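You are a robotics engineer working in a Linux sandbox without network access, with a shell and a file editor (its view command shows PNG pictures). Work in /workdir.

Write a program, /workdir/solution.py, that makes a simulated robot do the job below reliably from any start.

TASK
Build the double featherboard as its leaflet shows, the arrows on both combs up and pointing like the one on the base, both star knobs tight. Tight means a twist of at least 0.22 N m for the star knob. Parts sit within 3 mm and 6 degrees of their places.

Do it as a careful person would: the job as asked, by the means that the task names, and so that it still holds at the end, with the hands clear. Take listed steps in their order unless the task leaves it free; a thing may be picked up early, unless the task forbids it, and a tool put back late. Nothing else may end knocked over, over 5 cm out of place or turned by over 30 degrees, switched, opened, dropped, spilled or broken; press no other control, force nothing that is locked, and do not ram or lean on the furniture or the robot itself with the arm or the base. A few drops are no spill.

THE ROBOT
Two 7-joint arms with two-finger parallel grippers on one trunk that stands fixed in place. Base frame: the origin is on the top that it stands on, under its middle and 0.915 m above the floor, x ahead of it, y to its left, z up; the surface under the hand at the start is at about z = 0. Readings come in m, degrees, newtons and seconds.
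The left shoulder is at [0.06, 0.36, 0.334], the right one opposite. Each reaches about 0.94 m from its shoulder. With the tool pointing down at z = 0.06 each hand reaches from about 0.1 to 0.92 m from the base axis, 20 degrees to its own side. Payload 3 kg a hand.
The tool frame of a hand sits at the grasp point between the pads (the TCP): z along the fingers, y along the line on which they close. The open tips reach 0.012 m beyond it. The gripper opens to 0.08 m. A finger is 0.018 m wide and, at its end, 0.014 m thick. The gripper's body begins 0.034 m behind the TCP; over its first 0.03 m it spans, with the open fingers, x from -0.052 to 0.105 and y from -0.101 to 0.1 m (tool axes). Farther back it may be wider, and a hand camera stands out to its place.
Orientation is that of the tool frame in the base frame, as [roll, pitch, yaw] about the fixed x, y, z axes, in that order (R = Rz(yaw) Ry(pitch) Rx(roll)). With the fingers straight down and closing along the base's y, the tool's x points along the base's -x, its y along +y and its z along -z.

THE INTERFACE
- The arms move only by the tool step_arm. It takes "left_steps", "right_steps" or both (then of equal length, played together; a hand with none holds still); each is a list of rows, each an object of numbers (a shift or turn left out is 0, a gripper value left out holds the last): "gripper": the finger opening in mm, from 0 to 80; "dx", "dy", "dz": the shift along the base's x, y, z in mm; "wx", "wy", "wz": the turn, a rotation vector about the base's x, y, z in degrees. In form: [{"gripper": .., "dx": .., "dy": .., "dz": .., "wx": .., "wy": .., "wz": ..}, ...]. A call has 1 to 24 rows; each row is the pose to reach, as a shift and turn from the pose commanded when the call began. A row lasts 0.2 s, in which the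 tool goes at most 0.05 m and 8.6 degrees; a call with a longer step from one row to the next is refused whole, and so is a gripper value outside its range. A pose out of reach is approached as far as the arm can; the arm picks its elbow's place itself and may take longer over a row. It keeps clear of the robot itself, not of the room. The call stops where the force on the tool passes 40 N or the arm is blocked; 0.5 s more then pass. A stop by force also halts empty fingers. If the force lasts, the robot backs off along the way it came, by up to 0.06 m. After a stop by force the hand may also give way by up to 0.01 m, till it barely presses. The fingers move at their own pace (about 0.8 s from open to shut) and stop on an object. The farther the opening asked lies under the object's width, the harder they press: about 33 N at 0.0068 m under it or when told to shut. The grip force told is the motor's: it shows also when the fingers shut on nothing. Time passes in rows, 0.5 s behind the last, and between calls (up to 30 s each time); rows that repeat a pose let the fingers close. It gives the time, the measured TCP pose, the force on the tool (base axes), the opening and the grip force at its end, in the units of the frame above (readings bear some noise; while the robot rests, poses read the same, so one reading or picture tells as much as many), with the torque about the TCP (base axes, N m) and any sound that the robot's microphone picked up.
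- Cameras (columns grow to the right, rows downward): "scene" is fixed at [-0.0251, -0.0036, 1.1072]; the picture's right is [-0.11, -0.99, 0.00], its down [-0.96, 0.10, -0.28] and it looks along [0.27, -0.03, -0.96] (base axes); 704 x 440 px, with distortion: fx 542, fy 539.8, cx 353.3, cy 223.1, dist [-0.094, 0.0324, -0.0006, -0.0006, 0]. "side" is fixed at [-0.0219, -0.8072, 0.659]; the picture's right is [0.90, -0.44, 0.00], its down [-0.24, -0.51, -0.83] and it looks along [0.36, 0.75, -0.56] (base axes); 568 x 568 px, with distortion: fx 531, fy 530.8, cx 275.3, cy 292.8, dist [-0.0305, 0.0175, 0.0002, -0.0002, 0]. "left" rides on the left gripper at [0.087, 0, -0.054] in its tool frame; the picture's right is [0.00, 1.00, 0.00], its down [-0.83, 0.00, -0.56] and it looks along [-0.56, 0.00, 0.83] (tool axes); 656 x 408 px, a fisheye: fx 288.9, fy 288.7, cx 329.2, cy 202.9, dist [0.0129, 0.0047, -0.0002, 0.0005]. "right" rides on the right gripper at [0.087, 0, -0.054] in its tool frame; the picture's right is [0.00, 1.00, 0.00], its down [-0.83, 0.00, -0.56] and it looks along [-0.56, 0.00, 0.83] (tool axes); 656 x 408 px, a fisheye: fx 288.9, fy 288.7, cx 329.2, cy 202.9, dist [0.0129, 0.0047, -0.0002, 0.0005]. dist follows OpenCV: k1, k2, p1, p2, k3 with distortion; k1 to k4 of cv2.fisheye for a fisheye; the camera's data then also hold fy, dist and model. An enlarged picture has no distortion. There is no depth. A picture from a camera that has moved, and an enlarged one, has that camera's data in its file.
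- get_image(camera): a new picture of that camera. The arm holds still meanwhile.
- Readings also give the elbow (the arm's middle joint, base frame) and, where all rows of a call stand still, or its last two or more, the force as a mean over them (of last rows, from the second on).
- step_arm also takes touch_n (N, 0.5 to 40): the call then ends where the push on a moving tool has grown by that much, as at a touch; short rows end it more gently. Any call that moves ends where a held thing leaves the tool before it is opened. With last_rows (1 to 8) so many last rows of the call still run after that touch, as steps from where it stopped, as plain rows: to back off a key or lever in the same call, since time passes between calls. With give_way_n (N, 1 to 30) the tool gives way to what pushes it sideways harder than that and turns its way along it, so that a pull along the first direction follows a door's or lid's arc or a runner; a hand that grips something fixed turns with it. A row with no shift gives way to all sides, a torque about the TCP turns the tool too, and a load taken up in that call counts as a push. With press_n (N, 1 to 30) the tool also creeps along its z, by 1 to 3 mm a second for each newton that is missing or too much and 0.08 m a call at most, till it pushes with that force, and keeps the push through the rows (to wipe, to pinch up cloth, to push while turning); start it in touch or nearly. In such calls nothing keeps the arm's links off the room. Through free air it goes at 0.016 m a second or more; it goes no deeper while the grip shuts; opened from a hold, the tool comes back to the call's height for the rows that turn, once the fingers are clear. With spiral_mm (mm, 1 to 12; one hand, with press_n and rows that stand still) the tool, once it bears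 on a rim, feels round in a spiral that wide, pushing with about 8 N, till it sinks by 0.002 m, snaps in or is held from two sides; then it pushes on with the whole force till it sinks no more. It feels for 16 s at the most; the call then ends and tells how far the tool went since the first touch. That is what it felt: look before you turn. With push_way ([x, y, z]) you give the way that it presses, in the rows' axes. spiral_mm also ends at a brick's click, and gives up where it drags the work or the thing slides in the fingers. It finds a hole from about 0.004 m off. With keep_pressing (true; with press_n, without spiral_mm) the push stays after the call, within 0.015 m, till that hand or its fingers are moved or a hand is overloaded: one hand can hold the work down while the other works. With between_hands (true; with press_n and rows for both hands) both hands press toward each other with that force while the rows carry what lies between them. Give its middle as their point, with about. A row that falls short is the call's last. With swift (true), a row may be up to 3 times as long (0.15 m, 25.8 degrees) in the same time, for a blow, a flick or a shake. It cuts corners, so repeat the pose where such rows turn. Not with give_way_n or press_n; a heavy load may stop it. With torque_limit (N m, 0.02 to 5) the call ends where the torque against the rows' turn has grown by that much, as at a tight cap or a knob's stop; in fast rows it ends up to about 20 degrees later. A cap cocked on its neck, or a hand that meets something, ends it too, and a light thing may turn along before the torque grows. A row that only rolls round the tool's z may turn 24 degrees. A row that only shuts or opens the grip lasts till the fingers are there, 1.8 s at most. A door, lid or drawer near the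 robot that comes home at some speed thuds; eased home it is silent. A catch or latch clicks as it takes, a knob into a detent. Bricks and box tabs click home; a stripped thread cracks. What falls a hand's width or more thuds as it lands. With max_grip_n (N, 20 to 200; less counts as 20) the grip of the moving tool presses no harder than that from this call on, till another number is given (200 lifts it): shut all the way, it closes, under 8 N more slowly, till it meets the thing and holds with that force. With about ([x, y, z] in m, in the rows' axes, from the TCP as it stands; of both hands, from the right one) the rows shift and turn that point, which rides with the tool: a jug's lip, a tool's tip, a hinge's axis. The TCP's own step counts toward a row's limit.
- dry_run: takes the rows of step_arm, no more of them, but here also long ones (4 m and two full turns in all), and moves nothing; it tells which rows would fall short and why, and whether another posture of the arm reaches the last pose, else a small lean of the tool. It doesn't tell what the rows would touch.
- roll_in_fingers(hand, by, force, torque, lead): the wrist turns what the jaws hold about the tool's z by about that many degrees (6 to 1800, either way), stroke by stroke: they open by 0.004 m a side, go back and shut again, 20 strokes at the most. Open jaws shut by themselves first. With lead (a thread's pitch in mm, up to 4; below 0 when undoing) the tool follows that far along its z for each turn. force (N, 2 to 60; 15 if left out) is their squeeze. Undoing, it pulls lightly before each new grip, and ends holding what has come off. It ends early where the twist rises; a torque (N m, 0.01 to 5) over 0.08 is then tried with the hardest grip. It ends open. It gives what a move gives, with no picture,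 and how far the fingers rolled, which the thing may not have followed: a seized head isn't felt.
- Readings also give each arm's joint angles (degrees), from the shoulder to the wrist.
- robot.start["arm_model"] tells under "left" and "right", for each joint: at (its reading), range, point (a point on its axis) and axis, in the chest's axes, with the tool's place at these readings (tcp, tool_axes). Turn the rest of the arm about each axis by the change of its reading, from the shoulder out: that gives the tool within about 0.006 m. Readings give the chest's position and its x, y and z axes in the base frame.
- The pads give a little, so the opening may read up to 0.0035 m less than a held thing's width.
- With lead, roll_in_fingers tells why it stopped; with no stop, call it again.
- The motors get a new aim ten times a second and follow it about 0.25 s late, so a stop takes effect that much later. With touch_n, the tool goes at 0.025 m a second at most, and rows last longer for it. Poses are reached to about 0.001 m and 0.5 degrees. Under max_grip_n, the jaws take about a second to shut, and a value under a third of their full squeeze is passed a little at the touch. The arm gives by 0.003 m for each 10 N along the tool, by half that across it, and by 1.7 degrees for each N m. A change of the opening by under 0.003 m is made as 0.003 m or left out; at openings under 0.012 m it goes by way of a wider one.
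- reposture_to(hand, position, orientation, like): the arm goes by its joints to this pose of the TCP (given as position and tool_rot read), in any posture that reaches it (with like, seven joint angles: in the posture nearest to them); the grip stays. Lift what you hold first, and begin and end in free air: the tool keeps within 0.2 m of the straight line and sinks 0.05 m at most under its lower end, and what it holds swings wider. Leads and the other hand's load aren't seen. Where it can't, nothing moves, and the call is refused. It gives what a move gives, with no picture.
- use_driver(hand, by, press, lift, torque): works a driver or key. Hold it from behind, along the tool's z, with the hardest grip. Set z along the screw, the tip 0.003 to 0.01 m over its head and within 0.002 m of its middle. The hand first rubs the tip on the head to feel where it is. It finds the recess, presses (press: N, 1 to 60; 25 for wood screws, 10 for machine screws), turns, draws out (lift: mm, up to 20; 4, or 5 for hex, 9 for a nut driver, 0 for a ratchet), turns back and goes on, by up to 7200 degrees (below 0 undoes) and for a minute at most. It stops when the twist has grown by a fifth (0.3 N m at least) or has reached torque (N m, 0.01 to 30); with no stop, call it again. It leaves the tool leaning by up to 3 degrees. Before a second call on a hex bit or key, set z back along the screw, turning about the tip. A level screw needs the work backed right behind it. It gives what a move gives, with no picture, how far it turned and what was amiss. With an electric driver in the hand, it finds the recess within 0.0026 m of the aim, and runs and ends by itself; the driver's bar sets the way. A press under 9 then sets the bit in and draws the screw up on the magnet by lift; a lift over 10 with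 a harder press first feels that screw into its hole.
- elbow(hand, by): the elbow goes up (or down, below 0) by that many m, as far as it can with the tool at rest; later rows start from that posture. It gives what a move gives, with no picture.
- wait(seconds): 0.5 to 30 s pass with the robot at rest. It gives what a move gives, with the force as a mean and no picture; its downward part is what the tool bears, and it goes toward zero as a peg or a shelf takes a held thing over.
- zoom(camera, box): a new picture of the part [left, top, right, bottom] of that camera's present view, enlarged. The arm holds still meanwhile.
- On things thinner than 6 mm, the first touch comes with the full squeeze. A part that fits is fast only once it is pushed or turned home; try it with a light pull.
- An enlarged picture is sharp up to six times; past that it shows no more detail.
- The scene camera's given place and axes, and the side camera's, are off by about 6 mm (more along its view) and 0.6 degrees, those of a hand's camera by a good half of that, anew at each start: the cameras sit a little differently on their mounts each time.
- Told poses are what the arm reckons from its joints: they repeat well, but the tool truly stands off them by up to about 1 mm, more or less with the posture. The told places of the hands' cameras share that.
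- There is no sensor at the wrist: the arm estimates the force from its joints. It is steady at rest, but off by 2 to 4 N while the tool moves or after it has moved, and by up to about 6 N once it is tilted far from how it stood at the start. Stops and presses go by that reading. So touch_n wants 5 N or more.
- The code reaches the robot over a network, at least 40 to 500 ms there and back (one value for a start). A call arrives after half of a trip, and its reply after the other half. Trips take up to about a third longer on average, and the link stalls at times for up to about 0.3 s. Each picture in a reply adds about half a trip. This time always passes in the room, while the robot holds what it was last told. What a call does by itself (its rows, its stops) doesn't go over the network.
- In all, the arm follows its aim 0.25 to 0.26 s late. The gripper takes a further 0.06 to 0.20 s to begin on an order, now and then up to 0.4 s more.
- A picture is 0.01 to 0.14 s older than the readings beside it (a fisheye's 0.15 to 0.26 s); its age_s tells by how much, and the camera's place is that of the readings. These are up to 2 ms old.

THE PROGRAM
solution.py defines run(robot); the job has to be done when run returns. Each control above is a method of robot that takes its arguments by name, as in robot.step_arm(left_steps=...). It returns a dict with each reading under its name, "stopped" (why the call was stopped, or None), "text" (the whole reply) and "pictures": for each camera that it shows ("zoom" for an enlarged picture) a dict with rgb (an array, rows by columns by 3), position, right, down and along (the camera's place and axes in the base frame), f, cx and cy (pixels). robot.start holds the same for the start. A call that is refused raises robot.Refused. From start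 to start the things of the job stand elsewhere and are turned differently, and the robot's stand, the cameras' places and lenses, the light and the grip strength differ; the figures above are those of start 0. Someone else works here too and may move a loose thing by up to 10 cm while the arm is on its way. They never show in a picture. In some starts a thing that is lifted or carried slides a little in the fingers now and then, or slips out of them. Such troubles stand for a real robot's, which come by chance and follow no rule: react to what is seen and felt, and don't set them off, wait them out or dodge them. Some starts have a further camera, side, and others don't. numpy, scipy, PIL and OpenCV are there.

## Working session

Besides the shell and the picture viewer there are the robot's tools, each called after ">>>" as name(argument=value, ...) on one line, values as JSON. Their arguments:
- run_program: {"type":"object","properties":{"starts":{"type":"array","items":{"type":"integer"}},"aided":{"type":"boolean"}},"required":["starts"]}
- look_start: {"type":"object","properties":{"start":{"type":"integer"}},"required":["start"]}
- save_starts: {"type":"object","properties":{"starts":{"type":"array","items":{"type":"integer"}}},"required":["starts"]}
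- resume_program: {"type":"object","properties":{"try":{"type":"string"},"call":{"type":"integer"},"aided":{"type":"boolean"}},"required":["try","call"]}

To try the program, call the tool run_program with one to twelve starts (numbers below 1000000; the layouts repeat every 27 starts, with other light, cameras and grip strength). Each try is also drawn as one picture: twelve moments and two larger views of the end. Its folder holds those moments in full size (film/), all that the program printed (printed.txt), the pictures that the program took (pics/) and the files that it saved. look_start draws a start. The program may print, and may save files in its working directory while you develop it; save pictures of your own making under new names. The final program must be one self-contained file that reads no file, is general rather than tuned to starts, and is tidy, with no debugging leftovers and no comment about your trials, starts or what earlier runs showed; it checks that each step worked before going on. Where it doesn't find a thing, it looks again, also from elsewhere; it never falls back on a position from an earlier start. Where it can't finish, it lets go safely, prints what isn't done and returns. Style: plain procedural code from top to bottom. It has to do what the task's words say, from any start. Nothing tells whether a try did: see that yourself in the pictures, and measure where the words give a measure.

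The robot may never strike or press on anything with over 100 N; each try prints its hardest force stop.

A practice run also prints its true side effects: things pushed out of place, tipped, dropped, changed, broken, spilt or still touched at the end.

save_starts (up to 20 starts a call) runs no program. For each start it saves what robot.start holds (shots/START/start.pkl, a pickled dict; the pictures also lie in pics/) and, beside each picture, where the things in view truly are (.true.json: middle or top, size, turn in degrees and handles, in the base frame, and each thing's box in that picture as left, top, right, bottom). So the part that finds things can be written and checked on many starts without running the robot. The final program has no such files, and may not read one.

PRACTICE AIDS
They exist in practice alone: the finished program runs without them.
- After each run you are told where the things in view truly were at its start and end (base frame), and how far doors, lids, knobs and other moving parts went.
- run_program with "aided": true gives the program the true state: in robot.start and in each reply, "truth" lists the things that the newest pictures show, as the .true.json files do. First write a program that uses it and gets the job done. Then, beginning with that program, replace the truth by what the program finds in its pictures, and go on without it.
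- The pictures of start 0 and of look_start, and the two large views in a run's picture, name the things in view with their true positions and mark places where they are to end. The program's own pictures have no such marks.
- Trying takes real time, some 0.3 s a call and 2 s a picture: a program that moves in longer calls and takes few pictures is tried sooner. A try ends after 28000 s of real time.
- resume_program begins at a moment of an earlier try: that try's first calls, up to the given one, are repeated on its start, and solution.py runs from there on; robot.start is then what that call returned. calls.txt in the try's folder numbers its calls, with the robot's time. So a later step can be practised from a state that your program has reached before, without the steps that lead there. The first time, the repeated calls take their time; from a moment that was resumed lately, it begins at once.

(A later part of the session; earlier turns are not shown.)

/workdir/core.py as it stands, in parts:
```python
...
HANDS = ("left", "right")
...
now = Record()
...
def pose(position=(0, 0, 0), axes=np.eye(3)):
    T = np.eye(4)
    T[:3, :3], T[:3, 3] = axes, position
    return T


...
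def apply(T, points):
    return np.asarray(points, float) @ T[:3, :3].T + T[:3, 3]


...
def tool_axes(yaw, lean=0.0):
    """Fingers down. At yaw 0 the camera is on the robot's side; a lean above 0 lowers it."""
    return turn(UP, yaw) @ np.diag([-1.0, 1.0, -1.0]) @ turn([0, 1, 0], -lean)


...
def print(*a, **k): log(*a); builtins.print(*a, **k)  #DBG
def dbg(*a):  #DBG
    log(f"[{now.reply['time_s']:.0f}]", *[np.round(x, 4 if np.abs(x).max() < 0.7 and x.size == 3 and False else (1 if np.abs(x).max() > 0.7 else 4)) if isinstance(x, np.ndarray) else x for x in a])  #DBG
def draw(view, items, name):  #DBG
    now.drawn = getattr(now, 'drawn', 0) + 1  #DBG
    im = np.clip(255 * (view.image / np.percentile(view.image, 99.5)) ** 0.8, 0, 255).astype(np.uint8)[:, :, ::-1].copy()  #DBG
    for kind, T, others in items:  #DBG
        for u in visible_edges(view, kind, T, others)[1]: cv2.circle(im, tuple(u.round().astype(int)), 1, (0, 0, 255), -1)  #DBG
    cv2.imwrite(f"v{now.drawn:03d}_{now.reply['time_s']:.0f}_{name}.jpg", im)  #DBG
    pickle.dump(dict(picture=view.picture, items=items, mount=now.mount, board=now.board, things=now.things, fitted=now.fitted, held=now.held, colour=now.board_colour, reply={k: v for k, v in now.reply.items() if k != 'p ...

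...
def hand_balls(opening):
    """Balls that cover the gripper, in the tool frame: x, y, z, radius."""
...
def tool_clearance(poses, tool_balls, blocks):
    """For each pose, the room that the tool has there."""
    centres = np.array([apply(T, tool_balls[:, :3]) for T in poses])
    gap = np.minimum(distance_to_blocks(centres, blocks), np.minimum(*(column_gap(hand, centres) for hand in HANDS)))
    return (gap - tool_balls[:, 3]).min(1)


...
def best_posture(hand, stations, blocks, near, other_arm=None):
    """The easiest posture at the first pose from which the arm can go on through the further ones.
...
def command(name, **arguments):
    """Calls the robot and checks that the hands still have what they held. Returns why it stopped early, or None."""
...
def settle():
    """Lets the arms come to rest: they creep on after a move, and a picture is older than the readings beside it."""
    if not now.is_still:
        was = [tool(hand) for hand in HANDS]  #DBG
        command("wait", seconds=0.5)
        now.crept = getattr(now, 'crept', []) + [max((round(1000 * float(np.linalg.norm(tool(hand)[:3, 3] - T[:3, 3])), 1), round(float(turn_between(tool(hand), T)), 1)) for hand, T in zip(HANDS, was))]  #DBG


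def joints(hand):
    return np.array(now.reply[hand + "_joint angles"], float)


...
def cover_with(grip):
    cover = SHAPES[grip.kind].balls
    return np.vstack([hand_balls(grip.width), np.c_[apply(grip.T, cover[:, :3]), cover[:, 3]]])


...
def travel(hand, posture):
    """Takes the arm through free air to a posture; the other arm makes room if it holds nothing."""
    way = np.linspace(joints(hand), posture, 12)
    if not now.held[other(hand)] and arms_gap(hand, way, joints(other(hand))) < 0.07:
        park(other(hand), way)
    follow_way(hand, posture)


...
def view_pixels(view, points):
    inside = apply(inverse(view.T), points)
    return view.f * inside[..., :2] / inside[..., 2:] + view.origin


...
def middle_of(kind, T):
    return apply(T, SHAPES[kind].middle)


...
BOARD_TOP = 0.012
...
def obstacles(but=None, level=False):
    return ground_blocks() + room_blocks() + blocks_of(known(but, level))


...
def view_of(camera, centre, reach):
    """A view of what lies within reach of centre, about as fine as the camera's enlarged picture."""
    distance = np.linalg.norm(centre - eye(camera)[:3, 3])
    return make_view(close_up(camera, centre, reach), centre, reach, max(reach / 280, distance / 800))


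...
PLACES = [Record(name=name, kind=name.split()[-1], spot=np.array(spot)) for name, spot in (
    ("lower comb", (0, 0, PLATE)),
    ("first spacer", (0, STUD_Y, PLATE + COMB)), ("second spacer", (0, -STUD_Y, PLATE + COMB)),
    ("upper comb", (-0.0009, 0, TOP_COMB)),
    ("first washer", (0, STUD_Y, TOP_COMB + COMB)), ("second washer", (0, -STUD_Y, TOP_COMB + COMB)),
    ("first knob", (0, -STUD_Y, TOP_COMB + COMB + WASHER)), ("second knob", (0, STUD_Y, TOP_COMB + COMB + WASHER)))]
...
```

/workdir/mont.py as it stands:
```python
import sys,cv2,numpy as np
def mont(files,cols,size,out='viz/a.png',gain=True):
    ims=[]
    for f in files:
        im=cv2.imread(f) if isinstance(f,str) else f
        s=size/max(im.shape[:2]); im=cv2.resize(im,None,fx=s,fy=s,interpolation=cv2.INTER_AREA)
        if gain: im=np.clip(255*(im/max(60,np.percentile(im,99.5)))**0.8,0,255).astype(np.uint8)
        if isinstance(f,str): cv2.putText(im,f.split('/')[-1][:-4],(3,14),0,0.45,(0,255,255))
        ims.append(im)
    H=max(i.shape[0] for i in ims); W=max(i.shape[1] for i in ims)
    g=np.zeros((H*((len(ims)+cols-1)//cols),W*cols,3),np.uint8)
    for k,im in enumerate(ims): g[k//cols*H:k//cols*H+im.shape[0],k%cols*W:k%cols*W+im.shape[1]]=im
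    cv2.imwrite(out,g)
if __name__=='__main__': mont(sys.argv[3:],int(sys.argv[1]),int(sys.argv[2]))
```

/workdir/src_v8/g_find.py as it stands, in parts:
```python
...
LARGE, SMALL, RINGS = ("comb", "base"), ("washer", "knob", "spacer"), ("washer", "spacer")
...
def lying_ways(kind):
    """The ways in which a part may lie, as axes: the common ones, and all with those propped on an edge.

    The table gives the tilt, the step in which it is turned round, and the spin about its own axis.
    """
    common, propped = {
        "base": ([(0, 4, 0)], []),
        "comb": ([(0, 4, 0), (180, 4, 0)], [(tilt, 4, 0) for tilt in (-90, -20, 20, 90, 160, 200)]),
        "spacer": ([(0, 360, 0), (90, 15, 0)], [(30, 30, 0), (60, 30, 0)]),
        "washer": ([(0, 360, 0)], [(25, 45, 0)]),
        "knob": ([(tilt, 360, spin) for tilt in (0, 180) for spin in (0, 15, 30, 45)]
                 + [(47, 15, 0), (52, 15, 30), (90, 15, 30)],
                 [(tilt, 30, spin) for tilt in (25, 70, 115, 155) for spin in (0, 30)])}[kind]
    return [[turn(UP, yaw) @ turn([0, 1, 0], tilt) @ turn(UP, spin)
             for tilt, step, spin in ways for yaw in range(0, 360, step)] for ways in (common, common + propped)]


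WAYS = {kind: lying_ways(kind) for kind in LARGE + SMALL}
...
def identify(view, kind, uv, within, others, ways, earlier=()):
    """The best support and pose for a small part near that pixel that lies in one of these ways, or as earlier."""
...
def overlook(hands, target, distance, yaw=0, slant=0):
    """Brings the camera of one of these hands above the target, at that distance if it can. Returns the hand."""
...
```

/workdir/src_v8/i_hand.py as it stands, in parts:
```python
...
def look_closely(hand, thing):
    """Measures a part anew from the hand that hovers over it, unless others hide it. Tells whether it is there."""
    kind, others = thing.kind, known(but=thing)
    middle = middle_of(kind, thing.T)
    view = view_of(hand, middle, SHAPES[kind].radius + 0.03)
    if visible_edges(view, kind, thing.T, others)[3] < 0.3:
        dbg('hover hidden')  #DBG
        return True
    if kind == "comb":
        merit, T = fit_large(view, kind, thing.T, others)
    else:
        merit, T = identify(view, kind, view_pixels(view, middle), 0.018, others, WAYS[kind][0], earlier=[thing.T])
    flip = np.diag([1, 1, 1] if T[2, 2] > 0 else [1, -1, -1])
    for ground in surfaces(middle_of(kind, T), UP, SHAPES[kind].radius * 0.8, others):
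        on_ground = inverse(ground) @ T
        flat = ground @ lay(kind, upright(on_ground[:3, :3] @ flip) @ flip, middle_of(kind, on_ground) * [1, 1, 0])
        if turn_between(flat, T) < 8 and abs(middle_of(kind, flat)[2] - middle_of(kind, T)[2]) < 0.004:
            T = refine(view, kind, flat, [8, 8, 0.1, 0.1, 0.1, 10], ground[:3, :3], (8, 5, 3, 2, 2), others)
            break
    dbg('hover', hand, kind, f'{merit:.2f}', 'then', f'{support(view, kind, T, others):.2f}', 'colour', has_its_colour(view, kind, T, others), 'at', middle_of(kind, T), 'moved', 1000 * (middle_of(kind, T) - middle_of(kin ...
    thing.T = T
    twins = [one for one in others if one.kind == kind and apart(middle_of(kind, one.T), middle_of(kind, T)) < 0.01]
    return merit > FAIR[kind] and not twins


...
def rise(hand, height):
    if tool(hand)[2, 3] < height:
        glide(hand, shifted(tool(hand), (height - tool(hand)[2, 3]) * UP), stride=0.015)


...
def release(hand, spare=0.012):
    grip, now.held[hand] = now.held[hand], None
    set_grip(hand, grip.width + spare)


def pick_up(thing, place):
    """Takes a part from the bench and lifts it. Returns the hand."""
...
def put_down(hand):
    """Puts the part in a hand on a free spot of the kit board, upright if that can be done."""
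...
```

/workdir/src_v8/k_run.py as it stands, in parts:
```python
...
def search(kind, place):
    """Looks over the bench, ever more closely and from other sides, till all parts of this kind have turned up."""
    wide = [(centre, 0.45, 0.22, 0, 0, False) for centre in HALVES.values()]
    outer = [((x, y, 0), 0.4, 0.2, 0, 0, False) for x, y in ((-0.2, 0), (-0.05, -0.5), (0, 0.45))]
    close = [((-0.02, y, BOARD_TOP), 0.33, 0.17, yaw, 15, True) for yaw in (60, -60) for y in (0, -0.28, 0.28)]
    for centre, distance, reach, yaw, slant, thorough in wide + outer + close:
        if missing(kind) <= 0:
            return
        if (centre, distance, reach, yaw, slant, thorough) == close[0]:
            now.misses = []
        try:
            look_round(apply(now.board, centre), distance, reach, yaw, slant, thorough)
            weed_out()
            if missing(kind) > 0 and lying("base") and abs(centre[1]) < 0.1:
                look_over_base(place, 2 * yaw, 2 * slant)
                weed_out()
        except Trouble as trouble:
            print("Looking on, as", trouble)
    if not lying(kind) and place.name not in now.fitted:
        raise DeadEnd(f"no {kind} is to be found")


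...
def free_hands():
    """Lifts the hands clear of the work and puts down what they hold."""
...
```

View /workdir/viz/a.png

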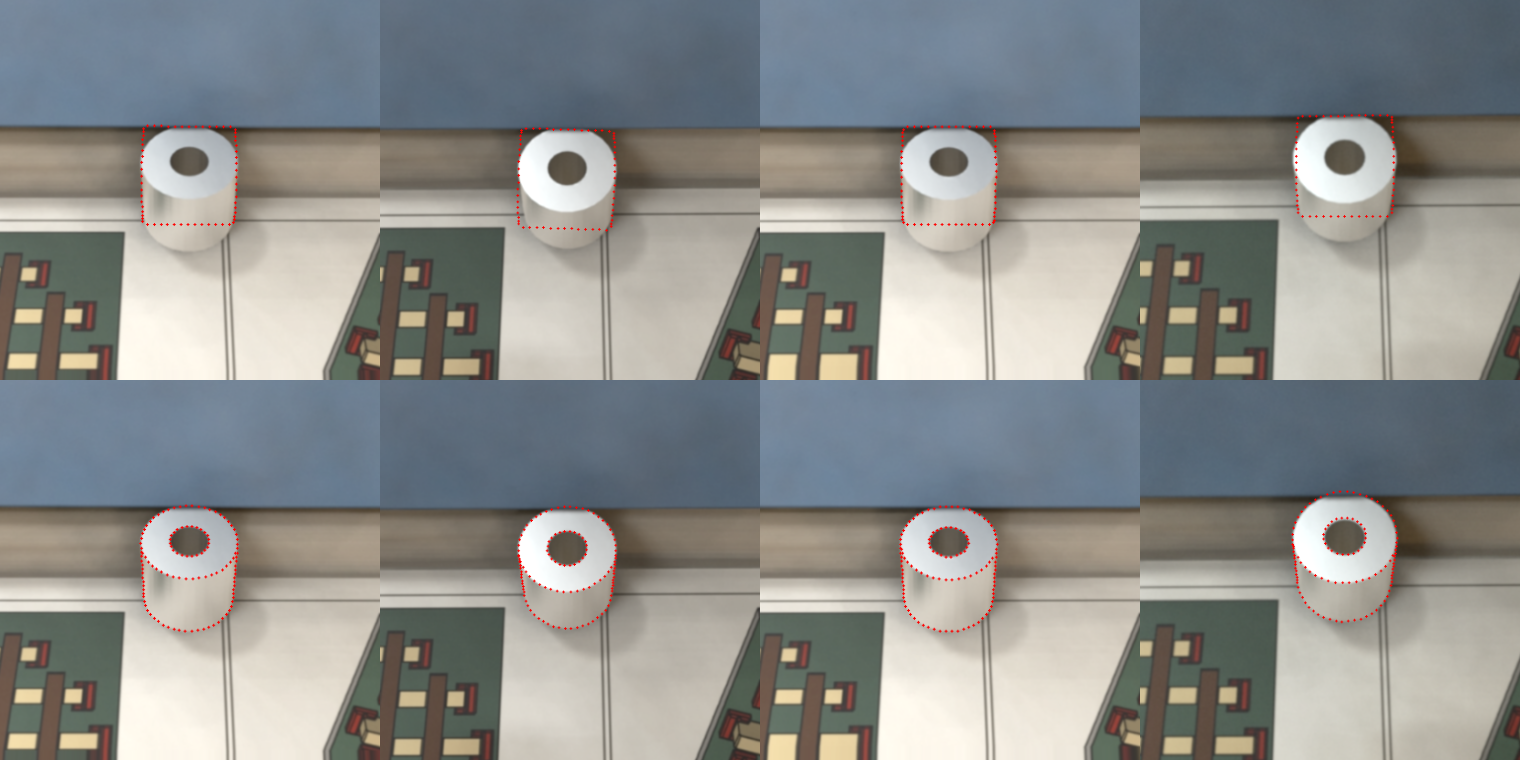

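```bash
cd /workdir; cat runs/04[7-9]_*/log.txt runs/051_*/log.txt | grep -E '\] hover (left|right)' | awk '{k=$4; m=$5; n[k]++; if(m<0.55) lo[k]++; if (m<0.4) l4[k]++} END{for(k in n) print k,n[k],lo[k],l4[k]}'; cat runs/04[7-9]_*/log.txt runs/051_*/log.txt | grep -E '\] hover (left|right)' | awk '$5<0.55 && $4!="comb"' | cut -c1-150 | head -40; sed -n 1,140p src/j_fit.py
```

```text
spacer 105 5 3
washer 75  
comb 75  
knob 98 51 2
[80] hover right spacer 0.07 then 0.07 colour False at [ 0.3888 -0.2424  0.023 ] moved [10.4 -0.9  0.9] tilt 90
[654] hover right knob 0.53 then 0.49 colour True at [ 0.4027 -0.0831  0.024 ] moved [ 0.7 -1.1  0.2] tilt 0
[632] hover right knob 0.51 then 0.48 colour True at [ 0.3931 -0.0033  0.024 ] moved [-0.5336  0.3097  0.2124] tilt 0
[347] hover right knob 0.46 then 0.45 colour True at [ 0.3834 -0.3682  0.024 ] moved [-0.4  0.7 -0.1] tilt 0
[454] hover left knob 0.40 then 0.32 colour True at [ 0.1902 -0.1312  0.012 ] moved [ 0.6 -0.9  0.3] tilt 0
[442] hover left knob 0.54 then 0.54 colour True at [ 0.4137 -0.0057  0.024 ] moved [-0.8  0.5  0.2] tilt 0
[501] hover right knob 0.47 then 0.43 colour True at [ 0.4303 -0.0944  0.024 ] moved [-0.8  0.7  0.4] tilt 0
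[793] hover right knob 0.47 then 0.46 colour True at [0.4809 0.0068 0.024 ] moved [-0.6639  0.6461  0.2845] tilt 0
[161] hover right spacer 0.51 then 0.51 colour True at [ 0.3933 -0.3017  0.0104] moved [ 0.8 -0.8 -0.3] tilt 90
[826] hover right knob 0.48 then 0.44 colour True at [ 0.4363 -0.2241  0.024 ] moved [ 0.5 -0.8  0.2] tilt 0
[35] hover right knob 0.51 then 0.46 colour True at [ 0.3869 -0.0386  0.024 ] moved [-0.7 -1.4  0.2] tilt 0
[386] hover right knob 0.52 then 0.44 colour True at [ 0.4095 -0.1073  0.024 ] moved [-0.2057  0.3499  0.6592] tilt 0
[643] hover left knob 0.47 then 0.46 colour True at [ 0.3596 -0.2676  0.024 ] moved [ 0.1  0.7 -1.7] tilt 0
[412] hover left knob 0.50 then 0.49 colour True at [ 0.3736 -0.1288  0.024 ] moved [ 0.9 -1.2  0.2] tilt 0
[633] hover right knob 0.46 then 0.45 colour True at [ 0.4187 -0.039   0.024 ] moved [0.2638 0.5206 0.2345] tilt 0
[399] hover right knob 0.52 then 0.47 colour True at [ 0.2135 -0.0793  0.024 ] moved [ 0.7 -0.9  0. ] tilt 0
[418] hover left knob 0.54 then 0.46 colour True at [ 0.2402 -0.2744  0.024 ] moved [0.6492 0.6606 0.2817] tilt 0
[419] hover right knob 0.52 then 0.48 colour True at [ 0.3741 -0.1095  0.024 ] moved [-0.4395 -0.1243  0.5393] tilt 0
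[646] hover right knob 0.52 then 0.47 colour True at [ 0.4171 -0.012   0.024 ] moved [-0.0049  0.454   0.3059] tilt 0
[142] hover left spacer 0.52 then 0.52 colour True at [ 0.1859 -0.3556  0.0108] moved [ 2.5  1.4 -0.3] tilt 90
[410] hover left knob 0.40 then 0.34 colour True at [ 0.1907 -0.1615  0.012 ] moved [1.2 0.1 0.2] tilt 0
[721] hover right knob 0.50 then 0.50 colour True at [ 0.2879 -0.4135  0.0179] moved [  2.4 -10.4   0.2] tilt 88
[728] hover right knob 0.47 then 0.47 colour True at [ 0.2881 -0.4142  0.0175] moved [ 0.1 -0.7 -0.5] tilt 88
[770] hover right knob 0.40 then 0.39 colour True at [ 0.3812 -0.3195  0.024 ] moved [0.5 0.6 1.9] tilt 180
[782] hover right knob 0.38 then 0.38 colour True at [ 0.3815 -0.3192  0.024 ] moved [0.2902 0.2702 0.0019] tilt 180
[783] hover right knob 0.53 then 0.52 colour True at [ 0.4029 -0.0831  0.024 ] moved [-0.2 -1.7  0.4] tilt 0
[330] hover left spacer 0.27 then 0.27 colour False at [0.4244 0.2735 0.0451] moved [ -3.2 -14.4   0.2] tilt 90
[814] hover right knob 0.52 then 0.49 colour True at [ 0.393  -0.0033  0.024 ] moved [ 0.0424 -0.4874  0.124 ] tilt 0
[540] hover right knob 0.49 then 0.48 colour True at [ 0.3848 -0.368   0.024 ] moved [ 0.5  0.8 -0.4] tilt 0
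[644] hover right knob 0.46 then 0.43 colour True at [ 0.4305 -0.0943  0.024 ] moved [-0.6579  0.3458  0.5188] tilt 0
[971] hover right knob 0.47 then 0.45 colour True at [ 0.4134 -0.0056  0.024 ] moved [-0.6356  0.0677  0.1709] tilt 0
[1042] hover right knob 0.41 then 0.39 colour True at [ 0.3598 -0.0602  0.024 ] moved [-0.1 -1.1  0.3] tilt 0
[605] hover right knob 0.49 then 0.48 colour True at [ 0.3734 -0.1276  0.024 ] moved [ 0.2599 -0.4086  0.5112] tilt 0
[819] hover right knob 0.50 then 0.50 colour True at [ 0.3058 -0.157   0.024 ] moved [ 1.  -0.8  0.3] tilt 0
[867] hover left knob 0.54 then 0.54 colour True at [ 0.3077 -0.1583  0.024 ] moved [-0.4901 -0.0365  0.1839] tilt 0
[232] hover right spacer 0.06 then 0.06 colour False at [ 0.2565 -0.0593  0.023 ] moved [-1.4  0.6  1.1] tilt 90
[846] hover right knob 0.54 then 0.53 colour True at [ 0.44   -0.0326  0.024 ] moved [ 1.5 -0.1  0.2] tilt 0
[648] hover right knob 0.51 then 0.52 colour True at [ 0.4524 -0.0381  0.024 ] moved [4.2 0.2 0.2] tilt 0
[403] hover right knob 0.47 then 0.44 colour True at [ 0.3695 -0.1566  0.024 ] moved [-0.8  0.3  0.4] tilt 0
[653] hover right knob 0.54 then 0.53 colour True at [ 0.3493 -0.2744  0.024 ] moved [-0.9  3.  11.9] tilt 0


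# ---------------------------------------------------------------- fitting parts on the base

PITCH = 0.00125
TIGHT = 0.22
KNOB_OPENING, KNOB_HOVER = 0.054, 0.065


def locate_base(hand):
    """Measures anew where the base stands. Tells whether the hand's camera shows it about where it was."""
    B, base = base_pose(), lying("base")[0]
    view = view_of(hand, apply(B, [-0.02, 0, 0.035]), 0.11)
    in_hands = [Record(kind=grip.kind, T=tool(holder) @ grip.T) for holder, grip in now.held.items() if grip]
    others = known(but=base) + in_hands
    for yaw in (0, -10, 10):
        merit, T = fit_large(view, "base", B @ pose(axes=turn(UP, yaw)), others)
        dbg('base', hand, f'{merit:.2f}', 'at', T[:3, 3], 'moved', 1000 * (T[:3, 3] - B[:3, 3]), 'yaw', round(heading(T[:3, 0]), 1)); draw(view, [('base', T, others)], 'base')  #DBG
        if merit > FAIR["base"]:
            base.T = T
            return True
    return False


def sittings(place):
    """The poses in which a part may sit at its place. A comb that is not yet clamped droops on its feathers' side."""
    if place.kind == "knob":
        return [pose(place.spot + z * UP, turn(UP, spin)) for z in (0, 0.004, 0.008) for spin in range(0, 60, 12)]
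    pivot = np.array([0.011, 0, TOP_COMB] if place.spot[2] >= TOP_COMB else [0.014, 0, PLATE])
    return [pose(pivot, turn([0, 1, 0], droop)) @ pose(place.spot - pivot) for droop in (0, 6, 12, 17)]


def look_at_place(hand, place):
    """The best support, and the pose on the base, for the part at a place; and all other parts that are known."""
    B, kind = base_pose(), place.kind
    guesses = [B @ T for T in sittings(place)]
    middle = middle_of(kind, guesses[0])
    others = [thing for thing in known() if thing.kind != kind or apart(middle_of(kind, thing.T), middle) > 0.014]
    view = view_of(hand, middle, SHAPES[kind].radius + 0.015)
    guesses += [slide_match(view, kind, T, 0.004, others)[1] for T in guesses if kind == "washer"]
    slack = {"comb": [5, 2, 1, 1, 4, 4], "knob": [0.7, 0.7, 4, 1, 1, 12]}.get(kind, [1.5, 1.5, 1, 3, 3, 1])
    fits = [refine(view, kind, T, slack, B[:3, :3], searches=(12, 8, 5, 3, 2, 2), others=others) for T in guesses]
    merit, T = best_of((support(view, kind, T, others), T) for T in fits)
    draw(view, [(kind, T, others)], 'inspect')  #DBG
    return merit, inverse(B) @ T, others


def inspect(hand, place):
    """Notes the part at a place as fitted if the hand's camera shows it sitting there. Tells whether it does.

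    One that is on its stud but sits badly is noted as a loose part, to be taken off again.
    """
    locate_base(hand)
    kind, (merit, T, others) = place.kind, look_at_place(hand, place)
    off, highest = T[:3, 3] - place.spot, 0.011 if kind == "knob" else 0.006
    sits = merit > FAIR[kind] - 0.1 and np.hypot(*off[:2]) < 0.004 and -0.003 < off[2] < highest
    if kind == "comb":
        sits &= abs(T[0, 3]) < 0.002 and abs(heading(T[:3, 0])) < 3.5
    dbg('inspect', hand, place.name, f'{merit:.2f}', sits, 'off', 1000 * off, 'tilt', round(angle(T[:3, 2], UP), 1), 'yaw', round(heading(T[:3, 0]), 1))  #DBG
    if sits or merit > FAIR[kind]:
        now.things = [thing for thing in now.things if any(thing is kept for kept in others)]
    if sits:
        now.fitted[place.name] = Record(kind=kind, spot=place.spot, T=pose(place.spot) if kind in RINGS else T)
    elif merit > FAIR[kind] and place.name not in now.fitted:
        add_thing(kind, base_pose() @ T, 2.0)
    return sits


def held_on_base(hand):
    """The pose of the part in a hand, in the base's frame."""
    return inverse(base_pose()) @ tool(hand) @ now.held[hand].T


def yaw_of(hand):
    return heading(tool(hand)[:3, 1]) - 90


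def windup(hand):
    """How far a hand that points down has to roll back to have the best room for half a turn clockwise."""
    return MIRROR[hand] * (joints(hand)[6] - (JOINT_LOW[6] + JOINT_HIGH[6]) / 2) + 90


def face_base(hand):
    """Rolls a hand that points down till its camera is on the robot's side, where the combs do not hide the base."""
    roll(hand, windup(hand) + (-yaw_of(hand) - windup(hand) + 260) % 360 - 260)


def thread_on_stud(hand, place, plan):
    """From the viewpoint, brings the part's hole over the stud and lowers it. Tells whether the stud went in."""
    grip = now.held[hand]
    if grip.kind == "knob":
        roll(hand, windup(hand))
    seat = tool_for(grip, place, yaw_of(hand))
    at_tip = shifted(seat, (STUD_TOP - (THREAD_START if grip.kind == "knob" else place.spot[2])) * UP)
    for height in (0.022, 0.005):
        glide(hand, shifted(at_tip, height * UP), stride=0.02 if height > 0.01 else 0.01)
        settle()
    dbg('over the stud', 1000 * (tool(hand)[:3, 3] - at_tip[:3, 3]))  #DBG
    lower(hand, 0.013, touch=7)
    dbg('lowered', 1000 * held_on_base(hand)[:3, 3], now.reply['stopped'])  #DBG
    for feeling in ({}, {}, {"spiral_mm": 3}):
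        if held_on_base(hand)[2, 3] > STUD_TOP - 0.003:
            play(hand, [{}] * 3, press_n=8, push_way=[0, 0, -1], **feeling)
            dbg('SPIRAL', feeling, 1000 * held_on_base(hand)[:3, 3], [l for l in now.reply['text'].split('\n') if 'since' in l], now.reply[hand + '_force'])  #DBG
    if held_on_base(hand)[2, 3] > STUD_TOP - 0.003 or grip.kind == "knob":
        return held_on_base(hand)[2, 3] <= STUD_TOP - 0.003
    goal = place.spot[2] + plan.drop
    for _ in range(3):
        if not lower(hand, held_on_base(hand)[2, 3] - goal - 0.005, touch=10, stride=0.004):
            break
    lower(hand, held_on_base(hand)[2, 3] - goal + 0.002, touch=6, stride=0.001)
    dbg('seated', 1000 * held_on_base(hand)[:3, 3], 'goal', goal, now.reply['stopped'])  #DBG
    return held_on_base(hand)[2, 3] < goal + 0.005


def centre_comb(hand, place, lift):
    """Shifts the comb in the hand along its slots till it sits as the leaflet shows, lifting it that much meanwhile."""
    for _ in range(2):
        locate_base(hand)
        look_at_held(hand)
        B, T = base_pose(), held_on_base(hand)
        off, askew = T[0, 3] - place.spot[0], heading(T[:3, 0])
        dbg('centre', 1000 * T[:3, 3], askew)  #DBG
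        if abs(off) < 0.0007 and abs(askew) < 1:
            return
        at = B @ pose(T[:3, 3] - [off, 0, 0], turn(UP, -askew) @ T[:3, :3]) @ inverse(now.held[hand].T)
        rise(hand, tool(hand)[2, 3] + lift)
        slide(hand, shifted(at, lift * UP), stride=0.001, rest=1, touch_n=6)
        lower(hand, 1.5 * lift, touch=6, stride=0.001)


def stroke(hand, press, degrees=180, **options):
    """Turns the knob in a hand clockwise, following its thread. Tells whether it came to a stop."""
    angles = np.r_[0, 0, np.linspace(0, degrees, 23)[1:]]
    rows = [{"wz": -float(a), "dz": -1000 * (press + PITCH * float(a) / 360)} for a in angles]
    return bool(play(hand, rows, **options))


def fit(hand, place, plan):
    """Puts the part in a hand on its place, lets go and looks at it."""
```

```bash
cd /workdir; python3 - <<'E'
import re
p='src/i_hand.py'; s=open(p).read()
old="""        merit, T = identify(view, kind, view_pixels(view, middle), 0.018, others, WAYS[kind][0], earlier=[thing.T])
"""
new="""        uv = view_pixels(view, middle)
        plain, propped = (identify(view, kind, uv, 0.018, others, ways, earlier=[thing.T]) for ways in WAYS[kind])
        merit, T = propped if propped[0] > plain[0] + 0.1 else plain
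        dbg('ways', round(plain[0], 2), round(propped[0], 2))  #DBG
"""
assert old in s; open(p,'w').write(s.replace(old,new))
p='src/k_run.py'; s=open(p).read()
old="""    close = [((-0.02, y,"""
new="""    at_leaflets = [((0.11, y, BOARD_TOP), 0.3, 0.15, 0, 0, True) for y in (-0.27, 0, 0.27)]
    close = [((-0.02, y,"""
assert old in s; s=s.replace(old,new)
s=s.replace("in wide + outer + close:","in wide + outer + at_leaflets + close:")
open(p,'w').write(s)
p='src/g_find.py'; s=open(p).read()
old='''"washer": ([(0, 360, 0)], [(25, 45, 0)]),'''
new='''"washer": ([(0, 360, 0)], [(25, 45, 0), (50, 30, 0)]),'''
assert old in s; open(p,'w').write(s.replace(old,new))
E
cat > exp/gutter.py <<'E'
_survey = survey
def drop_in_gutter(thing, y, r):
    place = [p for p in PLACES if p.kind == thing.kind][0]
    hand = pick_up(thing, place)
    grip = now.held[hand]
    for k in range(200):
        lean, yaw = r.uniform(5, 35), r.uniform(-35, 35) if k > 100 else r.uniform(-70, 70)
        axes = tool_axes(yaw, lean)
        mid = apply(now.board, [r.uniform(0.162, 0.185), y, r.uniform(0.06, 0.1)])
        at = pose(mid - axes @ middle_of(grip.kind, grip.T), axes)
        if tool_clearance([at], np.vstack([cover_with(grip), hand_balls(0.06)]), obstacles())[0] < 0.008:
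            continue
        found = best_posture(hand, [at], obstacles(), joints(hand))
        if found:
            travel(hand, found[1])
            settle()
            dbg('DROP', grip.kind, mid)
            release(hand, 0.02)
            command("wait", seconds=1.5)
            rise(hand, 0.2)
            return
    put_down(hand)
def survey():
    _survey()
    r = np.random.default_rng(int(abs(now.robot.start['left_position'][0] * 1e4 + now.robot.start['right_position'][1] * 1e5)))
    ys = r.permutation([-0.3, -0.17, -0.06, 0.08, 0.2, 0.32])
    todo = [t for t in now.things if t.kind in SMALL]
    todo = [t for t in todo if t.kind != 'washer'] + [t for t in todo if t.kind == 'washer'][:WASHERS]
    for thing, y in zip(todo, ys):
        try:
            drop_in_gutter(thing, y, r)
        except Trouble as e:
            print('test drop failed', e)
            free_hands()
    for y in (-0.27, 0, 0.27):
        hand = overlook(HANDS, apply(now.board, [0.11, y, 0.012]), 0.3)
        view = view_of(hand, apply(now.board, [0.16, y, 0.012]), 0.16)
        draw(view, [('board', now.board, ())], 'gutter')
WASHERS = 0
E
python3 build.py exp/gutter.py
```

```text
(no output)
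```

>>> run_program(starts=[239,7,16])

```text
start 239: the program ran to its end; ended at 1189 s after 643 calls; force stops 0; side effects: none; picture: runs/054_start239/film.png
truly, at the start (base frame, m): maple featherboard comb middle [0.285, 0.234, 0.027], turned -90.0 degrees; aluminium spacer middle [0.183, -0.298, 0.011], turned 89.0 degrees; brass washer middle [0.27, -0.235, 0.021], turned -180.0 degrees; maple featherboard comb middle [0.415, 0.234, 0.027], turned -90.0 degrees; aluminium spacer middle [0.389, -0.393, 0.01], turned 55.0 degrees; brass washer middle [0.36, -0.235, 0.021], turned -180.0 degrees; star knob middle [0.335, -0.302, 0.024], turned 71.0 degrees; star knob middle [0.44, -0.033, 0.024], turned 104.0 degrees; fixings box latch middle [0.464, -0.691, 0.141], turned to 0.0 degrees (shut 0.0, open 100.0); steel bench weight middle [0.32, -0.641, 0.101], turned -90.0 degrees; trivet leaflet middle [0.631, -0.2, 0.133], turned -90.0 degrees; dowel box lid middle [0.32, -0.641, 0.068], turned -96.0 degrees; ear defenders middle [0.58, -0.516, 0.041], turned -90.0 degrees; dowel box middle [0.32, -0.641, 0.03], turned -96.0 degrees; featherboard leaflet middle [0.63, 0.249, 0.133], turned -90.0 degrees; fixings box lid middle [0.53, -0.841, 0.15], turned -90.0 degrees
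truly, at the end (base frame, m): maple featherboard comb middle [0.325, -0.002, 0.035], turned -90.0 degrees; aluminium spacer middle [0.31, -0.046, 0.052], turned -30.0 degrees; brass washer middle [0.311, 0.044, 0.077], turned 177.0 degrees; maple featherboard comb middle [0.326, -0.003, 0.069], turned -92.0 degrees; aluminium spacer middle [0.311, 0.044, 0.052], turned -89.0 degrees; brass washer middle [0.31, -0.046, 0.077], turned 59.0 degrees; star knob middle [0.311, 0.044, 0.09], turned -95.0 degrees; star knob middle [0.31, -0.046, 0.09], turned -14.0 degrees; fixings box latch middle [0.464, -0.691, 0.141], turned to 0.0 degrees (shut 0.0, open 100.0); steel bench weight middle [0.32, -0.641, 0.101], turned -90.0 degrees; ear defenders middle [0.58, -0.516, 0.041], turned -90.0 degrees; dowel box lid middle [0.32, -0.641, 0.068], turned -96.0 degrees; featherboard leaflet middle [0.635, 0.249, 0.133], turned -89.0 degrees; trivet leaflet middle [0.631, -0.2, 0.133], turned -90.0 degrees; dowel box middle [0.32, -0.641, 0.03], turned -96.0 degrees
truly, parts that move: fixings box latch turns from 0 (shut) to 100 (open) degrees: 0 at the start, 0 to 0 on the way, 0 at the end
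test drop failed a spacer slipped out of the right hand
The featherboard is built and both knobs are tight.

start 7: the program ran to its end; ended at 1164 s after 609 calls; force stops 0; side effects: none; picture: runs/054_start7/film.png
truly, at the start (base frame, m): maple featherboard comb middle [0.285, 0.334, 0.027], turned -90.0 degrees; aluminium spacer middle [0.319, -0.016, 0.022], turned 31.0 degrees; brass washer middle [0.27, -0.135, 0.021], turned 180.0 degrees; maple featherboard comb middle [0.415, 0.334, 0.027], turned -90.0 degrees; aluminium spacer middle [0.325, 0.229, 0.022], turned 37.0 degrees; brass washer middle [0.36, -0.135, 0.021], turned 180.0 degrees; star knob middle [0.239, -0.27, 0.024], turned -1.0 degrees; star knob middle [0.433, 0.012, 0.024], turned 38.0 degrees; featherboard leaflet middle [0.638, 0.361, 0.133], turned -91.0 degrees; trivet leaflet middle [0.631, -0.1, 0.133], turned -90.0 degrees; blue kit board middle [0.36, 0.1, 0.01], turned -90.0 degrees; featherboard base middle [0.287, 0.1, 0.051], turned -90.0 degrees
truly, at the end (base frame, m): maple featherboard comb middle [0.325, 0.099, 0.035], turned -90.0 degrees; aluminium spacer middle [0.311, 0.144, 0.052], turned -37.0 degrees; brass washer middle [0.311, 0.144, 0.077], turned 177.0 degrees; maple featherboard comb middle [0.324, 0.099, 0.069], turned -90.0 degrees; aluminium spacer middle [0.311, 0.054, 0.052], turned 105.0 degrees; brass washer middle [0.311, 0.055, 0.077], turned -166.0 degrees; star knob middle [0.311, 0.055, 0.09], turned -35.0 degrees; star knob middle [0.311, 0.145, 0.09], turned -155.0 degrees; fixings box latch middle [0.464, -0.591, 0.141], turned to 0.0 degrees (shut 0.0, open 100.0); steel bench weight middle [0.32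, -0.541, 0.101], turned -90.0 degrees; dowel box lid middle [0.32, -0.541, 0.068], turned -96.0 degrees; ear defenders middle [0.58, -0.416, 0.041], turned -90.0 degrees; featherboard leaflet middle [0.638, 0.361, 0.133], turned -91.0 degrees; dowel box middle [0.32, -0.541, 0.03], turned -96.0 degrees; fixings box lid middle [0.53, -0.741, 0.15], turned -90.0 degrees; clear fixings box middle [0.524, -0.74, 0.111], turned -90.0 degrees
truly, parts that move: fixings box latch turns from 0 (shut) to 100 (open) degrees: 0 at the start, 0 to 0 on the way, 0 at the end
test drop failed the knob is not where it was
The featherboard is built and both knobs are tight.

start 16: the program ran to its end; ended at 1702 s after 957 calls; force stops 0; side effects: none; picture: runs/054_start16/film.png
truly, at the start (base frame, m): maple featherboard comb middle [0.285, 0.334, 0.027], turned -90.0 degrees; aluminium spacer middle [0.393, -0.301, 0.011], turned 180.0 degrees; brass washer middle [0.27, -0.135, 0.021], turned 180.0 degrees; maple featherboard comb middle [0.415, 0.334, 0.027], turned -90.0 degrees; aluminium spacer middle [0.322, -0.063, 0.022], turned -60.0 degrees; brass washer middle [0.36, -0.135, 0.021], turned 180.0 degrees; star knob middle [0.437, -0.224, 0.024], turned -79.0 degrees; star knob middle [0.271, -0.292, 0.012], turned -106.0 degrees; trivet leaflet middle [0.631, -0.1, 0.133], turned -90.0 degrees; featherboard leaflet middle [0.637, 0.388, 0.133], turned -91.0 degrees; blue kit board middle [0.36, 0.1, 0.01], turned -90.0 degrees; ear defenders middle [0.58, -0.416, 0.041], turned -90.0 degrees; featherboard base middle [0.287, 0.1, 0.051], turned -90.0 degrees; fixings box latch middle [0.464, -0.591, 0.141], turned to 0.0 degrees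 (shut 0.0, open 100.0)
truly, at the end (base frame, m): maple featherboard comb middle [0.328, 0.098, 0.035], turned -94.0 degrees; aluminium spacer middle [0.309, 0.054, 0.052], turned 144.0 degrees; brass washer middle [0.316, 0.143, 0.077], turned -169.0 degrees; maple featherboard comb middle [0.328, 0.097, 0.069], turned -95.0 degrees; aluminium spacer middle [0.316, 0.144, 0.052], turned 34.0 degrees; brass washer middle [0.31, 0.054, 0.077], turned -94.0 degrees; star knob middle [0.316, 0.144, 0.09], turned -117.0 degrees; star knob middle [0.31, 0.054, 0.09], turned -50.0 degrees; fixings box latch middle [0.464, -0.591, 0.141], turned to 0.0 degrees (shut 0.0, open 100.0); steel bench weight middle [0.32, -0.541, 0.101], turned -90.0 degrees; dowel box lid middle [0.32, -0.541, 0.068], turned -96.0 degrees; ear defenders middle [0.58, -0.416, 0.041], turned -90.0 degrees; featherboard leaflet middle [0.637, 0.388, 0.133], turned -91.0 degrees; dowel box middle [0.32, -0.541, 0.03], turned -96.0 degrees; fixings box lid middle [0.53, -0.741, 0.15], turned -90.0 degrees; clear fixings box middle [0.525, -0.74, 0.111], turned -90.0 degrees
truly, parts that move: fixings box latch turns from 0 (shut) to 100 (open) degrees: 0 at the start, 0 to 0 on the way, 0 at the end
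At the first spacer: the spacer is not where it was
At the first spacer: the spacer is not where it was
At the first spacer: the left hand got no proper hold of a spacer
At the upper comb: a comb slipped out of the left hand
At the first knob: the knob is not where it was
At the first knob: the knob is not where it was
The featherboard is built and both knobs are tight.
```

```bash
cd /workdir; for s in 239 7 16; do echo == $s; grep -E 'DROP|^At |shove|put down|inspect.*True|Stopping|STOP.*(force|left the|block)|plan |grasp.*False|Looking|hover|ways' runs/054_start$s/log.txt | grep -vE 'comb|washer' | cut -c1-130 | awk '/DROP/{d++} d>=3 || /DROP/' | tail -n +1; done | head -150; python3 mont.py 3 500 runs/054_start239/v*gutter.jpg runs/054_start7/v*gutter.jpg runs/054_start16/v*gutter.jpg
```

```text
== 239
[60] DROP knob [0.5253 0.0779 0.0992]
[113] DROP spacer [0.5417 0.1978 0.0683]
[153] DROP knob [ 0.543  -0.0623  0.0685]
[286] ways 0.24 0.9
[286] hover left spacer 0.90 then 0.90 colour True at [0.5269 0.1984 0.016 ] moved [ 3.6  0.2 -6. ] tilt 58
[294] plan left spacer plan_fitting lean 22 yaw -180 cost 102 381
[308] ways 0.87 0.87
[308] hover left spacer 0.87 then 0.87 colour True at [0.5292 0.1978 0.0168] moved [ 2.3 -0.7  0.9] tilt 58
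[367] inspect left first spacer 0.61 True off [-0.5521 -0.3542 -0.1553] tilt 0.1 yaw -0.0
[367] plan left spacer plan_setting_down lean 28 yaw -167 cost 90 461
[381] ways 0.6 0.6
[381] hover left spacer 0.60 then 0.60 colour True at [ 0.1781 -0.2979  0.0099] moved [ 2.6  1.8 -1.1] tilt 90
[395] put down left spacer tilt 14 at [ 0.3839 -0.3208  0.0243] lean 48
[410] plan right spacer plan_fitting lean 7 yaw -254 cost 7 140
[420] ways 0.84 0.84
[420] hover right spacer 0.84 then 0.83 colour True at [ 0.3813 -0.3195  0.022 ] moved [-2.3  1.5 -3.2] tilt 0
[460] inspect right second spacer 0.56 True off [-0.1306  0.2201  0.0831] tilt 0.1 yaw -0.0
[548] ways 0.74 0.74
[590] ways 0.72 0.72
[635] plan left knob plan_fitting lean 2 yaw 18 cost 130 203
[658] ways 0.4 0.4
[658] hover left knob 0.40 then 0.34 colour True at [0.5243 0.0718 0.012 ] moved [ 0.0256 -0.5374  0.096 ] tilt 0
[701] inspect left first knob 0.60 True off [0.1 0.4 6.3] tilt 0.2 yaw 42.7
[706] inspect left first knob 0.60 True off [-0.1  0.3  6.5] tilt 0.2 yaw 42.4
[878] inspect left first knob 0.54 True off [-0.0422  0.2733 -0.396 ] tilt 0.2 yaw 16.9
[878] plan right knob plan_fitting lean 48 yaw -183 cost 96 279
[888] ways 0.58 0.58
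[888] hover right knob 0.58 then 0.58 colour True at [ 0.5322 -0.0633  0.026 ] moved [ 1.1  2.9 -1. ] tilt 60
[888] plan right knob plan_setting_down lean 10 yaw -2 cost 20 117
[899] ways 0.74 0.74
[899] hover right knob 0.74 then 0.74 colour True at [ 0.5318 -0.0634  0.0253] moved [-0.4 -0.1 -0.8] tilt 60
[916] put down right knob tilt 3 at [ 0.4104 -0.161   0.0244] lean 48
[930] plan right knob plan_fitting lean 0 yaw -45 cost 0 58
[935] ways 0.55 0.55
[935] hover right knob 0.55 then 0.56 colour True at [ 0.4106 -0.1623  0.024 ] moved [ 0.1 -0.6 -0.7] tilt 0
[980] inspect right second knob 0.63 True off [-0.2  0.4  7. ] tilt 0.2 yaw 18.3
[985] inspect right second knob 0.64 True off [ 0.2 -0.2  6.8] tilt 0.1 yaw 17.9
[1156] inspect right second knob 0.64 True off [-0.1055  0.0749 -0.0372] tilt 0.2 yaw 55.1
[1166] inspect left first knob 0.57 True off [-0.1206  0.2063 -0.4015] tilt 0.3 yaw 17.0
[1185] inspect left first knob 0.56 True off [-0.1438  0.2143 -0.3859] tilt 0.2 yaw 16.0
== 7
[59] DROP spacer [0.532  0.0402 0.0822]
[104] DROP knob [0.5469 0.4201 0.0876]
[147] DROP spacer [ 0.5416 -0.0698  0.0912]
[291] ways 0.18 0.68
[291] hover right spacer 0.68 then 0.68 colour True at [0.5253 0.0392 0.0142] moved [10.1  4.2 -7.8] tilt 34
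[309] ways 0.11 0.19
[309] hover left spacer 0.11 then 0.11 colour True at [ 0.1909 -0.0382  0.011 ] moved [ -3.4  -9.4 -12.1] tilt 88
[376] plan right spacer plan_fitting lean 42 yaw -180 cost 106 294
[390] ways 0.89 0.89
[390] hover right spacer 0.89 then 0.89 colour True at [ 0.5307 -0.0664  0.0172] moved [ 1.9 -1.2  2.5] tilt 62
[433] inspect right first spacer 0.55 True off [ 0.4853 -0.1088  0.2421] tilt 0.2 yaw 0.0
[433] plan right spacer plan_fitting lean 23 yaw -182 cost 110 276
[442] ways 0.87 0.88
[442] hover right spacer 0.87 then 0.87 colour True at [0.5267 0.039  0.0166] moved [ 1.4 -0.2  2.4] tilt 38
[483] inspect right second spacer 0.61 True off [-0.0343 -0.1304  0.0894] tilt 0.3 yaw -0.0
[580] ways 0.75 0.75
[620] ways 0.75 0.75
[628] ways 0.79 0.79
[659] plan left knob plan_fitting lean 42 yaw -185 cost 124 287
[666] ways 0.33 0.33
[666] hover left knob 0.33 then 0.33 colour True at [0.5321 0.4264 0.0257] moved [-1.5  1.7 -0.8] tilt 47
[715] inspect left first knob 0.59 True off [-0.4  0.2  6.5] tilt 0.4 yaw 23.7
[719] inspect left first knob 0.59 True off [-0.7 -0.1  6.7] tilt 0.4 yaw 23.5
[891] inspect left first knob 0.62 True off [-0.6112  0.1934 -0.1914] tilt 0.4 yaw 55.9
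[891] plan right knob plan_fitting lean 1 yaw 8 cost 0 72
[900] ways 0.5 0.5
[900] hover right knob 0.50 then 0.51 colour True at [0.4329 0.0121 0.024 ] moved [ 0.8 -0.1  0.2] tilt 0
[946] inspect right second knob 0.60 True off [-0.   0.3  7.1] tilt 0.1 yaw 22.2
[950] inspect right second knob 0.60 True off [-0.1  0.3  7. ] tilt 0.1 yaw 22.2
[1131] inspect right second knob 0.61 True off [-0.2134  0.2855  0.113 ] tilt 0.2 yaw -5.3
[1136] inspect right first knob 0.65 True off [-0.1698  0.3947  0.0022] tilt 0.2 yaw -3.8
[1159] inspect right first knob 0.65 True off [-0.1533  0.4139  0.1467] tilt 0.2 yaw -5.6
== 16
[67] DROP knob [0.5307 0.4189 0.0774]
[103] DROP spacer [ 0.5332 -0.2012  0.0627]
[132] DROP knob [ 0.5266 -0.0711  0.0848]
[137] plan right spacer plan_fitting lean 1 yaw -45 cost 8 111
[142] ways 0.85 0.85
[142] hover right spacer 0.85 then 0.81 colour True at [ 0.321  -0.0628  0.022 ] moved [ 1.1  0.1 -0.1] tilt 0
[160] DROP spacer [0.5334 0.0388 0.0684]
[295] ways 0.23 0.54
[295] hover right spacer 0.54 then 0.54 colour True at [ 0.523  -0.1982  0.015 ] moved [ 8.4 -0.5 -7.9] tilt 55
[377] ways 0.17 0.21
[377] hover left spacer 0.17 then 0.17 colour True at [0.5256 0.0627 0.0116] moved [ 0.3049 -0.3521  0.5583] tilt 90
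[410] ways 0.34 0.34
[410] hover left spacer 0.34 then 0.34 colour False at [0.4258 0.2728 0.0455] moved [ -7.7 -13.2   0.3] tilt 90
[410] plan right spacer plan_setting_down lean 10 yaw 0 cost 94 207
[415] ways 0.85 0.85
[415] hover right spacer 0.85 then 0.85 colour True at [ 0.5231 -0.1986  0.0155] moved [0.8 0.2 0.8] tilt 52
[429] put down right spacer tilt 91 at [ 0.357  -0.2199  0.0232] lean 28
[441] plan right spacer plan_setting_down lean 42 yaw 45 cost 116 259
[445] ways 0.11 0.11
[445] hover right spacer 0.11 then 0.11 colour True at [ 0.3664 -0.2331  0.023 ] moved [  8.8 -12.6  -0.3] tilt 91
At the first spacer: the spacer is not where it was
[453] plan right spacer plan_setting_down lean 28 yaw -135 cost 87 259
[469] ways 0.64 0.64
[469] hover right spacer 0.64 then 0.64 colour True at [ 0.3748 -0.2379  0.0224] moved [ 1.1 -0.3 -0.6] tilt 90
[482] put down right spacer tilt 14 at [ 0.357  -0.2199  0.0243] lean 48
[498] plan left spacer plan_setting_down lean 35 yaw -270 cost 102 290
[506] ways 0.14 0.11
[506] hover left spacer 0.14 then 0.14 colour True at [0.4293 0.2763 0.0464] moved [3.4 3.4 0.9] tilt 90
At the first spacer: the spacer is not where it was
[533] ways 0.18 0.18
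[533] hover left spacer 0.18 then 0.18 colour True at [0.4257 0.3727 0.0457] moved [-4.9  3.1 -0.2] tilt 90
[583] ways 0.18 0.2
[583] hover left spacer 0.18 then 0.18 colour True at [ 0.1875 -0.0381  0.0111] moved [-1.8 -4.8  0.1] tilt 92
[639] plan left spacer plan_fitting lean 22 yaw -4 cost 88 272
[654] ways 0.91 0.91
[654] hover left spacer 0.91 then 0.91 colour True at [0.5269 0.0418 0.0158] moved [0.4 0.2 1.1] tilt 50
[664] grasp left spacer False opening 0.04 off [-0.6  0.6  5.1]
At the first spacer: the left hand got no proper hold of a spacer
[684] ways 0.12 0.12
[684] hover left spacer 0.12 then 0.12 colour True at [0.5264 0.019  0.0111] moved [ 1.8 -0.5  0.1] tilt 94
[688] ways 0.24 0.28
[688] hover left spacer 0.24 then 0.24 colour True at [0.5256 0.0628 0.0105] moved [  3.9   0.2 -12.5] tilt 91
[745] ways 0.24 0.24
[745] hover right spacer 0.24 then 0.24 colour True at [0.3068 0.0662 0.0554] moved [-0.3 -6.4  1.8] tilt 89
[788] plan right spacer plan_fitting lean 22 yaw -4 cost 88 276
[808] ways 0.94 0.94
[808] hover right spacer 0.94 then 0.94 colour True at [0.5263 0.042  0.015 ] moved [-0.1318  0.5523  0.3011] tilt 50
[842] inspect right first spacer 0.74 True off [ 0.1534  0.6024 -0.2256] tilt 0.7 yaw 0.0
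[842] plan right spacer plan_fitting lean 0 yaw 15 cost 1 146
[849] ways 0.91 0.91
[849] hover right spacer 0.91 then 0.89 colour True at [ 0.3578 -0.2214  0.022 ] moved [ 0.3193 -0.5253 -0.0236] tilt 0
[882] inspect right second spacer 0.60 True off [-0.3866  0.1221 -0.2047] tilt 0.7 yaw 0.0
[905] STOP step_arm stopped in row 4 (left hand): the held thing left the tool; the commanded pose is now the measured one
[1029] ways 0.7 0.7
[1064] ways 0.64 0.64
[1094] plan right knob plan_fitting lean 2 yaw 6 cost 161 220
[1099] ways 0.23 0.23
[1099] hover right knob 0.23 then 0.21 colour True at [ 0.5241 -0.0701  0.012 ] moved [ 2.5 -1.8  0.1] tilt 0
At the first knob: the knob is not where it was
[1112] plan left knob plan_setting_down lean 28 yaw -91 cost 96 400
[1125] ways 0.05 0.07
[1125] hover left knob 0.05 then 0.05 colour False at [0.2892 0.2702 0.0271] moved [ -0.9 -10.9 -10.9] tilt 51
At the first knob: the knob is not where it was
[1190] plan left knob plan_fitting lean 1 yaw 7 cost 163 226
[1220] ways 0.49 0.49
[1220] hover left knob 0.49 then 0.37 colour True at [0.526  0.4161 0.012 ] moved [ 1.9 -1.   0.2] tilt 0
[1260] inspect left first knob 0.52 True off [0.3 0.2 6.7] tilt 0.3 yaw 23.2
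[1264] inspect left first knob 0.53 True off [0.3 0.2 6.7] tilt 0.3 yaw 23.1
[1449] inspect left first knob 0.56 True off [ 0.1443  0.1163 -0.1078] tilt 0.3 yaw 45.0
[1449] plan left knob plan_fitting lean 10 yaw 6 cost 175 337
[1456] ways 0.3 0.3
[1456] hover left knob 0.30 then 0.30 colour True at [ 0.5266 -0.0706  0.0134] moved [ 4.7 -0.6  1. ] tilt 13
[1499] inspect left second knob 0.60 True off [-0.   0.2  6.3] tilt 0.2 yaw 10.0
[1508] inspect right second knob 0.57 True off [0.1 0.2 6. ] tilt 0.4 yaw 9.7
[1672] inspect right second knob 0.57 True off [ 0.   0.3 -0.8] tilt 0.3 yaw 36.9
```

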